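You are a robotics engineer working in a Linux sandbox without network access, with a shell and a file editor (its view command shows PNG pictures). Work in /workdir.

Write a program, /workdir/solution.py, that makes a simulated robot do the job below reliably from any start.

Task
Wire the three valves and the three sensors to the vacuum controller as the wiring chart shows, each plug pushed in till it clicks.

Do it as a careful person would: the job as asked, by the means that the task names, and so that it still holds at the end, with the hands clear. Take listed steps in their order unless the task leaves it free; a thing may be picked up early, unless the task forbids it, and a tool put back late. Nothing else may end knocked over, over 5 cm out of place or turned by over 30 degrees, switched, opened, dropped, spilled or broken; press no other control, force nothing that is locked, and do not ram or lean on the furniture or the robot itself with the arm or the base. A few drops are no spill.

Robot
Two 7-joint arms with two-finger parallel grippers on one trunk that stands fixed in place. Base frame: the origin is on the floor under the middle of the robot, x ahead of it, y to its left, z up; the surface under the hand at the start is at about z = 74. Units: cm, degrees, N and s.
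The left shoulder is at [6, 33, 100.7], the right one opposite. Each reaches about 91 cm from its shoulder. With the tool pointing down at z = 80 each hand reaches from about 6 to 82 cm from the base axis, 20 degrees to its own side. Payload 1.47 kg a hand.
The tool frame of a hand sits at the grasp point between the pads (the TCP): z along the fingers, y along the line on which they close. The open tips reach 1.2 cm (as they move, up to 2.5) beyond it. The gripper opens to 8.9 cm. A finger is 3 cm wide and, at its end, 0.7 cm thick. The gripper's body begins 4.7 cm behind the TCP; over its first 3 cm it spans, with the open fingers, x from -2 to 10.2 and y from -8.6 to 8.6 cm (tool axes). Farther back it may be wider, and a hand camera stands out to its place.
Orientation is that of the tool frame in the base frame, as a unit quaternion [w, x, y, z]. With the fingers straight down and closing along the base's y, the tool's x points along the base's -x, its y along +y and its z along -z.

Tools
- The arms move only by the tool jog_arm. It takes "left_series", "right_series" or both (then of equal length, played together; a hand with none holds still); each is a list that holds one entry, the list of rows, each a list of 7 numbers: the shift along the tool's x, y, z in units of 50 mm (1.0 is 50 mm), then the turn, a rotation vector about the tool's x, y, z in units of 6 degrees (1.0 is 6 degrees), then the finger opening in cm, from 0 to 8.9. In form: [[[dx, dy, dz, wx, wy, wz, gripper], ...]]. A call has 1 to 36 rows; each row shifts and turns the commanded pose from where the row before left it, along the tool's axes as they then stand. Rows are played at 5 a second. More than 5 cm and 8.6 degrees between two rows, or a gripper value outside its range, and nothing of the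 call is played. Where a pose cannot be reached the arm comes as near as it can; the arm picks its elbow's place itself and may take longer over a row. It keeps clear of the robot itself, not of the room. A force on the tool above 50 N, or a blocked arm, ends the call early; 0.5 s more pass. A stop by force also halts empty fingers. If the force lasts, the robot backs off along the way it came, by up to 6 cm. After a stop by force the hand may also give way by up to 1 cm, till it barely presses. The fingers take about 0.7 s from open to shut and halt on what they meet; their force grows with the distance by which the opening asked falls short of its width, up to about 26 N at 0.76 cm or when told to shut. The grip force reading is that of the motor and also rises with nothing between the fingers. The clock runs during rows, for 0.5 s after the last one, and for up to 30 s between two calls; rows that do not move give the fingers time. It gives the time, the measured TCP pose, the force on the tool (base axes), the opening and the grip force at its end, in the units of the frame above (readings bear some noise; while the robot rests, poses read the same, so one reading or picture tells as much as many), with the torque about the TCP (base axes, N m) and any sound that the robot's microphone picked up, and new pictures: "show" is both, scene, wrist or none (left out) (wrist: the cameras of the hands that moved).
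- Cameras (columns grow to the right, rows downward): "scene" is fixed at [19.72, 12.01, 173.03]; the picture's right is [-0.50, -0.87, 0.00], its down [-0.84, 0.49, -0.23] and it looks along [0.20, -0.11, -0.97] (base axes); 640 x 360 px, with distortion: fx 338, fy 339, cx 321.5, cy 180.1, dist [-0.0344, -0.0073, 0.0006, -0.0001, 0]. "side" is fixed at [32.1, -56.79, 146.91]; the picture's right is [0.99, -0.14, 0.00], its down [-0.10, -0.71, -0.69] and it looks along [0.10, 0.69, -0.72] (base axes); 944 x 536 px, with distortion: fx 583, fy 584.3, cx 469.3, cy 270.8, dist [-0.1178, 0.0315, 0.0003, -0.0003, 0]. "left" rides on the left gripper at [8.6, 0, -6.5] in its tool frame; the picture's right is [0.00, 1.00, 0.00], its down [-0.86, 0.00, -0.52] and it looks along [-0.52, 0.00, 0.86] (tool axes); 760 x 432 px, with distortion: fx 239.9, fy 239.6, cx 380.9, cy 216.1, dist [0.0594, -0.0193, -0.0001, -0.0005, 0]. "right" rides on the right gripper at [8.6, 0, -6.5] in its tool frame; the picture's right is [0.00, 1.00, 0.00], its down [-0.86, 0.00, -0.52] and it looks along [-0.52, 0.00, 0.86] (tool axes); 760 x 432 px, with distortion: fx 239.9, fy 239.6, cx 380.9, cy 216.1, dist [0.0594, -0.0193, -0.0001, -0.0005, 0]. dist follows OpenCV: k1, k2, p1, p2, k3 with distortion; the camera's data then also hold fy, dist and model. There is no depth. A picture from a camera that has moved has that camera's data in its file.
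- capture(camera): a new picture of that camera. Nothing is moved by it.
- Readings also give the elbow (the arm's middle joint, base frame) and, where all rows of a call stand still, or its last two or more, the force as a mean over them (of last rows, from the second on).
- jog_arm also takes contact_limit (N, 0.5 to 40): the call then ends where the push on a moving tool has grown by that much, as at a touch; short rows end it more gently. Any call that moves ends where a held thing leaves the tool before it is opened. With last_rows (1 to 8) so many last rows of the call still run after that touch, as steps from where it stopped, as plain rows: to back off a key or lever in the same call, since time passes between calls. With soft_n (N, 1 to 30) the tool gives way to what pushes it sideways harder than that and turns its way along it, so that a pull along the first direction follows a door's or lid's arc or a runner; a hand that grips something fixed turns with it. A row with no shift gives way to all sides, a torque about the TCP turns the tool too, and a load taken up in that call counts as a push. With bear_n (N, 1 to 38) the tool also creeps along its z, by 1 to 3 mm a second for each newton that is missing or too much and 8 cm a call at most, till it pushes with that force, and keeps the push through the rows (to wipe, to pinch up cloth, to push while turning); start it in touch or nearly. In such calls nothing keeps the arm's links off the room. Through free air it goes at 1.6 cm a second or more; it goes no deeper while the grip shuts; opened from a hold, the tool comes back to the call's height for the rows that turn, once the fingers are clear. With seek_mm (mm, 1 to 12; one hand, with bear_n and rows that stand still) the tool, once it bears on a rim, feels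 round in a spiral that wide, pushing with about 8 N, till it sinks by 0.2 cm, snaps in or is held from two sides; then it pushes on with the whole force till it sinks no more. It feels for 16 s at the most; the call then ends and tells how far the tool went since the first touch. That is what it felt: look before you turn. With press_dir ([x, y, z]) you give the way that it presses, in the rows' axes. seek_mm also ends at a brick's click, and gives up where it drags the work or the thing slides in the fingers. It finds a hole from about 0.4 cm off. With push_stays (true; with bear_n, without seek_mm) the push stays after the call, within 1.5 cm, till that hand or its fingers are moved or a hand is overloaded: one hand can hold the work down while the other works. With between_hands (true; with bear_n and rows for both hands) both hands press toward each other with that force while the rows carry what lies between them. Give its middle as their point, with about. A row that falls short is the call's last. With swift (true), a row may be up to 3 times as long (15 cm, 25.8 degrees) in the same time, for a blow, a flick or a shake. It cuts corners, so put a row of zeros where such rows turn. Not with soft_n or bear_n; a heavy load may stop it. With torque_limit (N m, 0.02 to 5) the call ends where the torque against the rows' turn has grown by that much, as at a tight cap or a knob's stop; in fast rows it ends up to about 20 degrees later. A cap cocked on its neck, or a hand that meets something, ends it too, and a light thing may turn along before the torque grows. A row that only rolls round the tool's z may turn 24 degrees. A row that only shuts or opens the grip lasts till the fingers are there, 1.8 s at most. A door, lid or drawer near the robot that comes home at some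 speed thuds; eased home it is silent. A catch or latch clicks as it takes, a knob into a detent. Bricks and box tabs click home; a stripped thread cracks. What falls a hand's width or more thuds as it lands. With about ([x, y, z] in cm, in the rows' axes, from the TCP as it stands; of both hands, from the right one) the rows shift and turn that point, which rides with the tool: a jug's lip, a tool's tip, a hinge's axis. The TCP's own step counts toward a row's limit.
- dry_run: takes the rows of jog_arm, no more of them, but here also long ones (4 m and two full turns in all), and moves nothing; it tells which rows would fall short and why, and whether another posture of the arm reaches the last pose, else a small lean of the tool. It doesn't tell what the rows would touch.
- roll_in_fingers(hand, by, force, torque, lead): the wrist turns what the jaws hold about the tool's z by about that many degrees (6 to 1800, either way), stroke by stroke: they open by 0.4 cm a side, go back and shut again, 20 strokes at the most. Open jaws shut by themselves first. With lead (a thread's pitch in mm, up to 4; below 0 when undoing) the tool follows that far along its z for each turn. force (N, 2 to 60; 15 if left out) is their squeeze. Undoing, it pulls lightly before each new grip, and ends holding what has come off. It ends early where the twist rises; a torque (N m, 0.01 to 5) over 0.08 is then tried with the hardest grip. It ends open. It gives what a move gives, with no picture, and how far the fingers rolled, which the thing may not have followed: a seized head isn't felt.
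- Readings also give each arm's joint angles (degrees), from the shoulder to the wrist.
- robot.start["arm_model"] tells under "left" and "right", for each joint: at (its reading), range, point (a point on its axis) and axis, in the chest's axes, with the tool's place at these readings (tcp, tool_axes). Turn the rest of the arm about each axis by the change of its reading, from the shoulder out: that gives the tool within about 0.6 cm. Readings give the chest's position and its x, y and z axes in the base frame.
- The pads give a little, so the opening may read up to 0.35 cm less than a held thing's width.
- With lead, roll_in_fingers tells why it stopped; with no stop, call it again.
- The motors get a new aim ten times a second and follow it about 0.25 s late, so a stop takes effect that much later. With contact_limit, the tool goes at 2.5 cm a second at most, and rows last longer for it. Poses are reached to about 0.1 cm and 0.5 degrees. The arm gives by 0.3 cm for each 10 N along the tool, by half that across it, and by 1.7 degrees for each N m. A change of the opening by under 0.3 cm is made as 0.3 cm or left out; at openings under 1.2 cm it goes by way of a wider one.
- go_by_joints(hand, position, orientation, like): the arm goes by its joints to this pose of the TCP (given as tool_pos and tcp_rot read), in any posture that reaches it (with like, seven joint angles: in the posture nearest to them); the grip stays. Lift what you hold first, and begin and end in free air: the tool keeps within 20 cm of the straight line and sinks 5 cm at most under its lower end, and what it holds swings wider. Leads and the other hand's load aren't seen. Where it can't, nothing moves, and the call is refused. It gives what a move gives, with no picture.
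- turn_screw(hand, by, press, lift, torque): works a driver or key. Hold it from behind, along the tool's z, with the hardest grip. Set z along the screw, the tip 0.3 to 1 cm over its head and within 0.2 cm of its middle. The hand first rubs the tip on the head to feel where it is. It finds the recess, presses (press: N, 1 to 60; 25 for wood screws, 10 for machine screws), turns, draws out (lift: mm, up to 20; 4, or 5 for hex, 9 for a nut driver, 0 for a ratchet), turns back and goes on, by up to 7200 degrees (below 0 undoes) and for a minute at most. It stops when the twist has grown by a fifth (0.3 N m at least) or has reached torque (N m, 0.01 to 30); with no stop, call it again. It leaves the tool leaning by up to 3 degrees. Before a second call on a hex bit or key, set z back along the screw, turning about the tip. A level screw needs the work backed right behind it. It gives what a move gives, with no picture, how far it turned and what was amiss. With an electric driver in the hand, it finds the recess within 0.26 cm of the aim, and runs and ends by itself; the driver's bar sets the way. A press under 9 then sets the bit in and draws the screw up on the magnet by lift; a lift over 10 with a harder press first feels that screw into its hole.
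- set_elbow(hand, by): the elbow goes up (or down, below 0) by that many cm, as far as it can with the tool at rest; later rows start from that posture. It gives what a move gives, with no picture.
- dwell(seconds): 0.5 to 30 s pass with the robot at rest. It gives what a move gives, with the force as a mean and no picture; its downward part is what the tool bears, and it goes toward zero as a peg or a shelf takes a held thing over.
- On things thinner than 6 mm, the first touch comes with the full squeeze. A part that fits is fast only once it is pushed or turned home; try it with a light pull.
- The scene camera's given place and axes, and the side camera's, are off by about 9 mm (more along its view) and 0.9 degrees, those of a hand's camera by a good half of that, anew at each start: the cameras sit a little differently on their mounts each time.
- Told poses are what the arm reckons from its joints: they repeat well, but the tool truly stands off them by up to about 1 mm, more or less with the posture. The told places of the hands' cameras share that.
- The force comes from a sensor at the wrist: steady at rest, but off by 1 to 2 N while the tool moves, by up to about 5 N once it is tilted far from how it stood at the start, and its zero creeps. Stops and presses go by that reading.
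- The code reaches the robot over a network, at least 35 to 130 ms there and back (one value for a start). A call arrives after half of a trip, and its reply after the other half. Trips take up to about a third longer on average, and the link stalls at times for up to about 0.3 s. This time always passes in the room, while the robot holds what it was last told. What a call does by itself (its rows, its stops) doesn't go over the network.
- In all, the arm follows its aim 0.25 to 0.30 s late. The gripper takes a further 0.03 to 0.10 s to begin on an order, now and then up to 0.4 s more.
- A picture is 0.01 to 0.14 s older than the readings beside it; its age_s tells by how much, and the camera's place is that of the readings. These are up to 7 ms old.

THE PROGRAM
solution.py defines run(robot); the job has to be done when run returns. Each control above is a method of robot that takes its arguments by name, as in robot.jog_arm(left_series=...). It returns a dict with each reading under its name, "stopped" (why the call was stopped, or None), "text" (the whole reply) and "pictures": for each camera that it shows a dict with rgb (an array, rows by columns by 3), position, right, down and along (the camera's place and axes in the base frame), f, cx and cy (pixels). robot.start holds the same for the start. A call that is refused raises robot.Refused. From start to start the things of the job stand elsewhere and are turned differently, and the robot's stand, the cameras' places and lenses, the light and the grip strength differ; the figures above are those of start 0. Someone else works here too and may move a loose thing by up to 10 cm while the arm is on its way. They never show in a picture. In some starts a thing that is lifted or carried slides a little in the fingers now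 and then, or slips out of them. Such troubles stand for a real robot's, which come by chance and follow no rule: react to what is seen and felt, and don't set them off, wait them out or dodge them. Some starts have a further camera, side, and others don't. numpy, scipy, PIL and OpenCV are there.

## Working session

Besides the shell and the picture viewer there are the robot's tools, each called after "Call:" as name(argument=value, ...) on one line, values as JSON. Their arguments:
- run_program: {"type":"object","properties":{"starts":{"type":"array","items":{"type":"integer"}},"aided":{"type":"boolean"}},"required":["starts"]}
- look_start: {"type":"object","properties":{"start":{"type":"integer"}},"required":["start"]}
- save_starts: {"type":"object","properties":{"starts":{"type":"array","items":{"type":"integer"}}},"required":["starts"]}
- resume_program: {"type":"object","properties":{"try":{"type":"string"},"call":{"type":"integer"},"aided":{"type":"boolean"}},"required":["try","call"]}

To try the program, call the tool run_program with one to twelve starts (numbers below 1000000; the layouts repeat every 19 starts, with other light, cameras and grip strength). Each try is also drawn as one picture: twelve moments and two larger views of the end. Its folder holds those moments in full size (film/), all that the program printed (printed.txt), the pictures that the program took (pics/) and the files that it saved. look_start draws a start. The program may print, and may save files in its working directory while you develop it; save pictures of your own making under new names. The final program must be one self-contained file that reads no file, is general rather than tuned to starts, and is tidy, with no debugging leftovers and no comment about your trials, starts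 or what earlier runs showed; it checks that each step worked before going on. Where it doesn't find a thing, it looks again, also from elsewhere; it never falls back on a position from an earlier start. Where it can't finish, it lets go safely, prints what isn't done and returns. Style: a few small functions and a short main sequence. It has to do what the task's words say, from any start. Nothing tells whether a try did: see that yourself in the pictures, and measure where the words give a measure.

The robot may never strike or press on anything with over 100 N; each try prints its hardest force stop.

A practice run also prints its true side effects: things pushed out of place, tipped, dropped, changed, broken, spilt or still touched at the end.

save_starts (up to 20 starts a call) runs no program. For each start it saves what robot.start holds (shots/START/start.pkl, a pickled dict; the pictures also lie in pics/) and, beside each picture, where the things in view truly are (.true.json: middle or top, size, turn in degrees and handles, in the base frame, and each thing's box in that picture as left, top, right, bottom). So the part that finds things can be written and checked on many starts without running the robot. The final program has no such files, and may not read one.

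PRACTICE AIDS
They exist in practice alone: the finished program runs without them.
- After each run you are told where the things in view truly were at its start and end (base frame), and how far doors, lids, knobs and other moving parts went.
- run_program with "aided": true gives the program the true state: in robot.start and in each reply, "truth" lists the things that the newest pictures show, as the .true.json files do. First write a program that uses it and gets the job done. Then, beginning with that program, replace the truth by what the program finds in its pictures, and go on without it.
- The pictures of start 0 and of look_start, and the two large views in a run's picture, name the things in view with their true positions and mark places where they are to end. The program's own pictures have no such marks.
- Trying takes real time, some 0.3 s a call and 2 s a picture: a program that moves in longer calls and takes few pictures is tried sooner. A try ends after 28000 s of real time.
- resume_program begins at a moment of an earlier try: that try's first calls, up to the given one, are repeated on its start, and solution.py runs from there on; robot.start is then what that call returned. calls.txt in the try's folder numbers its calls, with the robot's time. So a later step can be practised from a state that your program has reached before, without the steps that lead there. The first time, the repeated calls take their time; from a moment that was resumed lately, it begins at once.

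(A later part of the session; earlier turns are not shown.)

View /workdir/runs/040_start132/film.png

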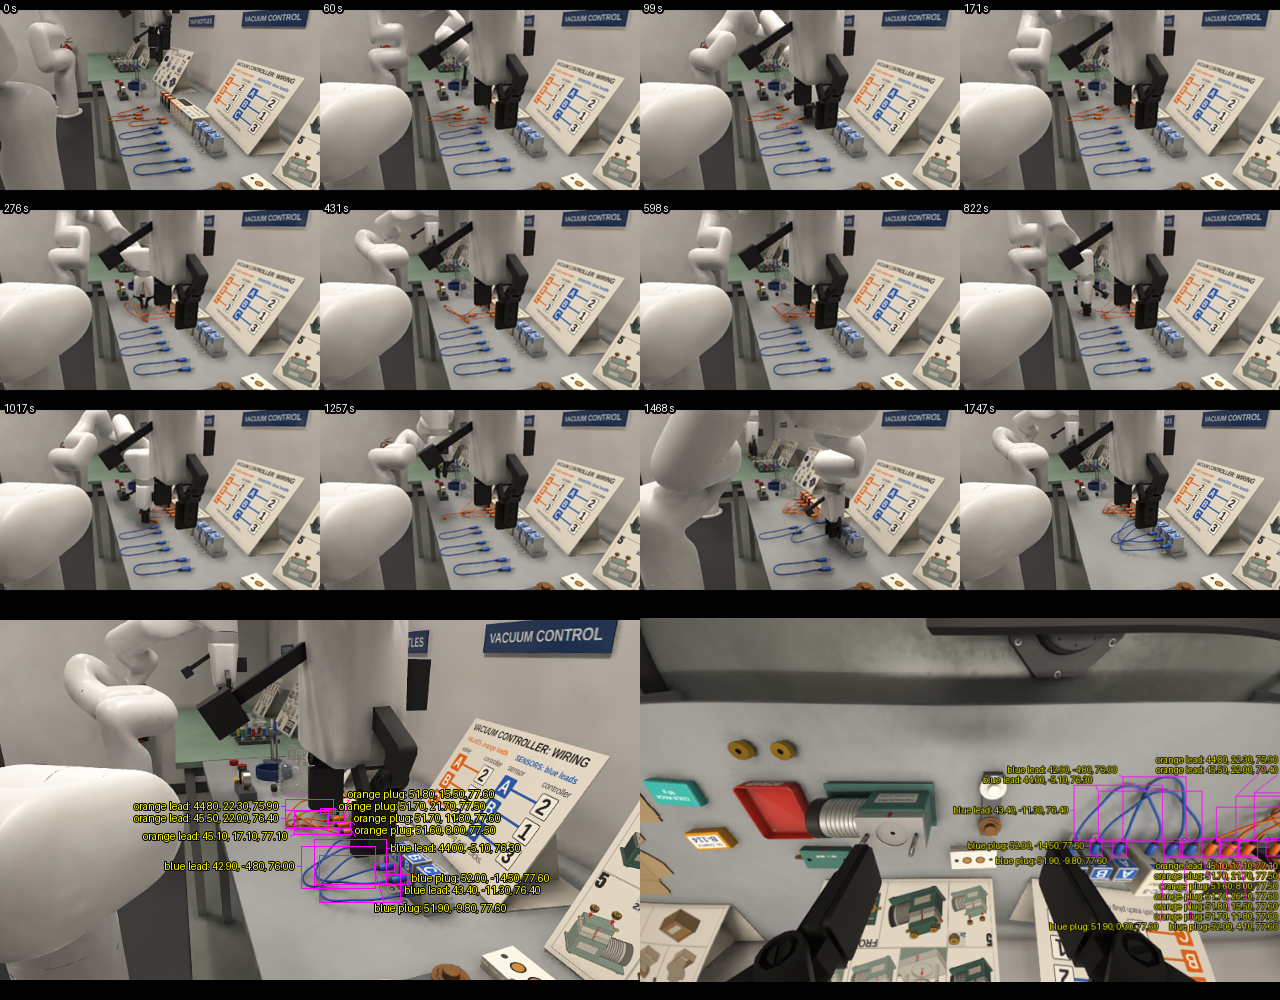

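```bash
cd /workdir; ls runs/040_start132 runs/039_start114; sed -n 36,62p runs/040_start132/calls.txt | cut -c1-260; echo; cat runs/039_*/calls.txt runs/040_*/calls.txt | grep -i -o -E 'thud|slip[a-z]*|left the tool|leaves|drop[a-z]*|refus[a-z]*|snap|click|stopped[^,;]{0,50}' | sed -E 's/[0-9.]+/N/g' | sort | uniq -c; md5sum solution.py runs/040_start132/solution.py runs/039_start114/solution.py
```

```text
runs/039_start114:
calls.txt
film
film.png
pics
printed.txt
solution.py

runs/040_start132:
calls.txt
film
film.png
pics
printed.txt
solution.py
36 75.3 s jog_arm
37 75.4 s dry_run
38 76.6 s jog_arm
39 82.0 s jog_arm
40 83.4 s jog_arm
41 86.3 s jog_arm
42 87.7 s jog_arm
43 91.3 s jog_arm
44 94.1 s jog_arm
45 96.9 s jog_arm
46 99.3 s jog_arm
47 99.8 s capture
48 100.6 s jog_arm
49 101.4 s jog_arm
50 102.2 s jog_arm
51 103.0 s jog_arm
52 103.8 s jog_arm
53 104.6 s jog_arm
54 105.6 s jog_arm
55 106.4 s jog_arm
56 107.8 s jog_arm
57 115.1 s jog_arm
58 116.3 s jog_arm
59 120.0 s jog_arm
60 120.8 s go_by_joints
61 124.0 s jog_arm
62 124.5 s capture

1a508ee79811847f769e4e429c9dbe02  solution.py
1a508ee79811847f769e4e429c9dbe02  runs/040_start132/solution.py
1a508ee79811847f769e4e429c9dbe02  runs/039_start114/solution.py
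```

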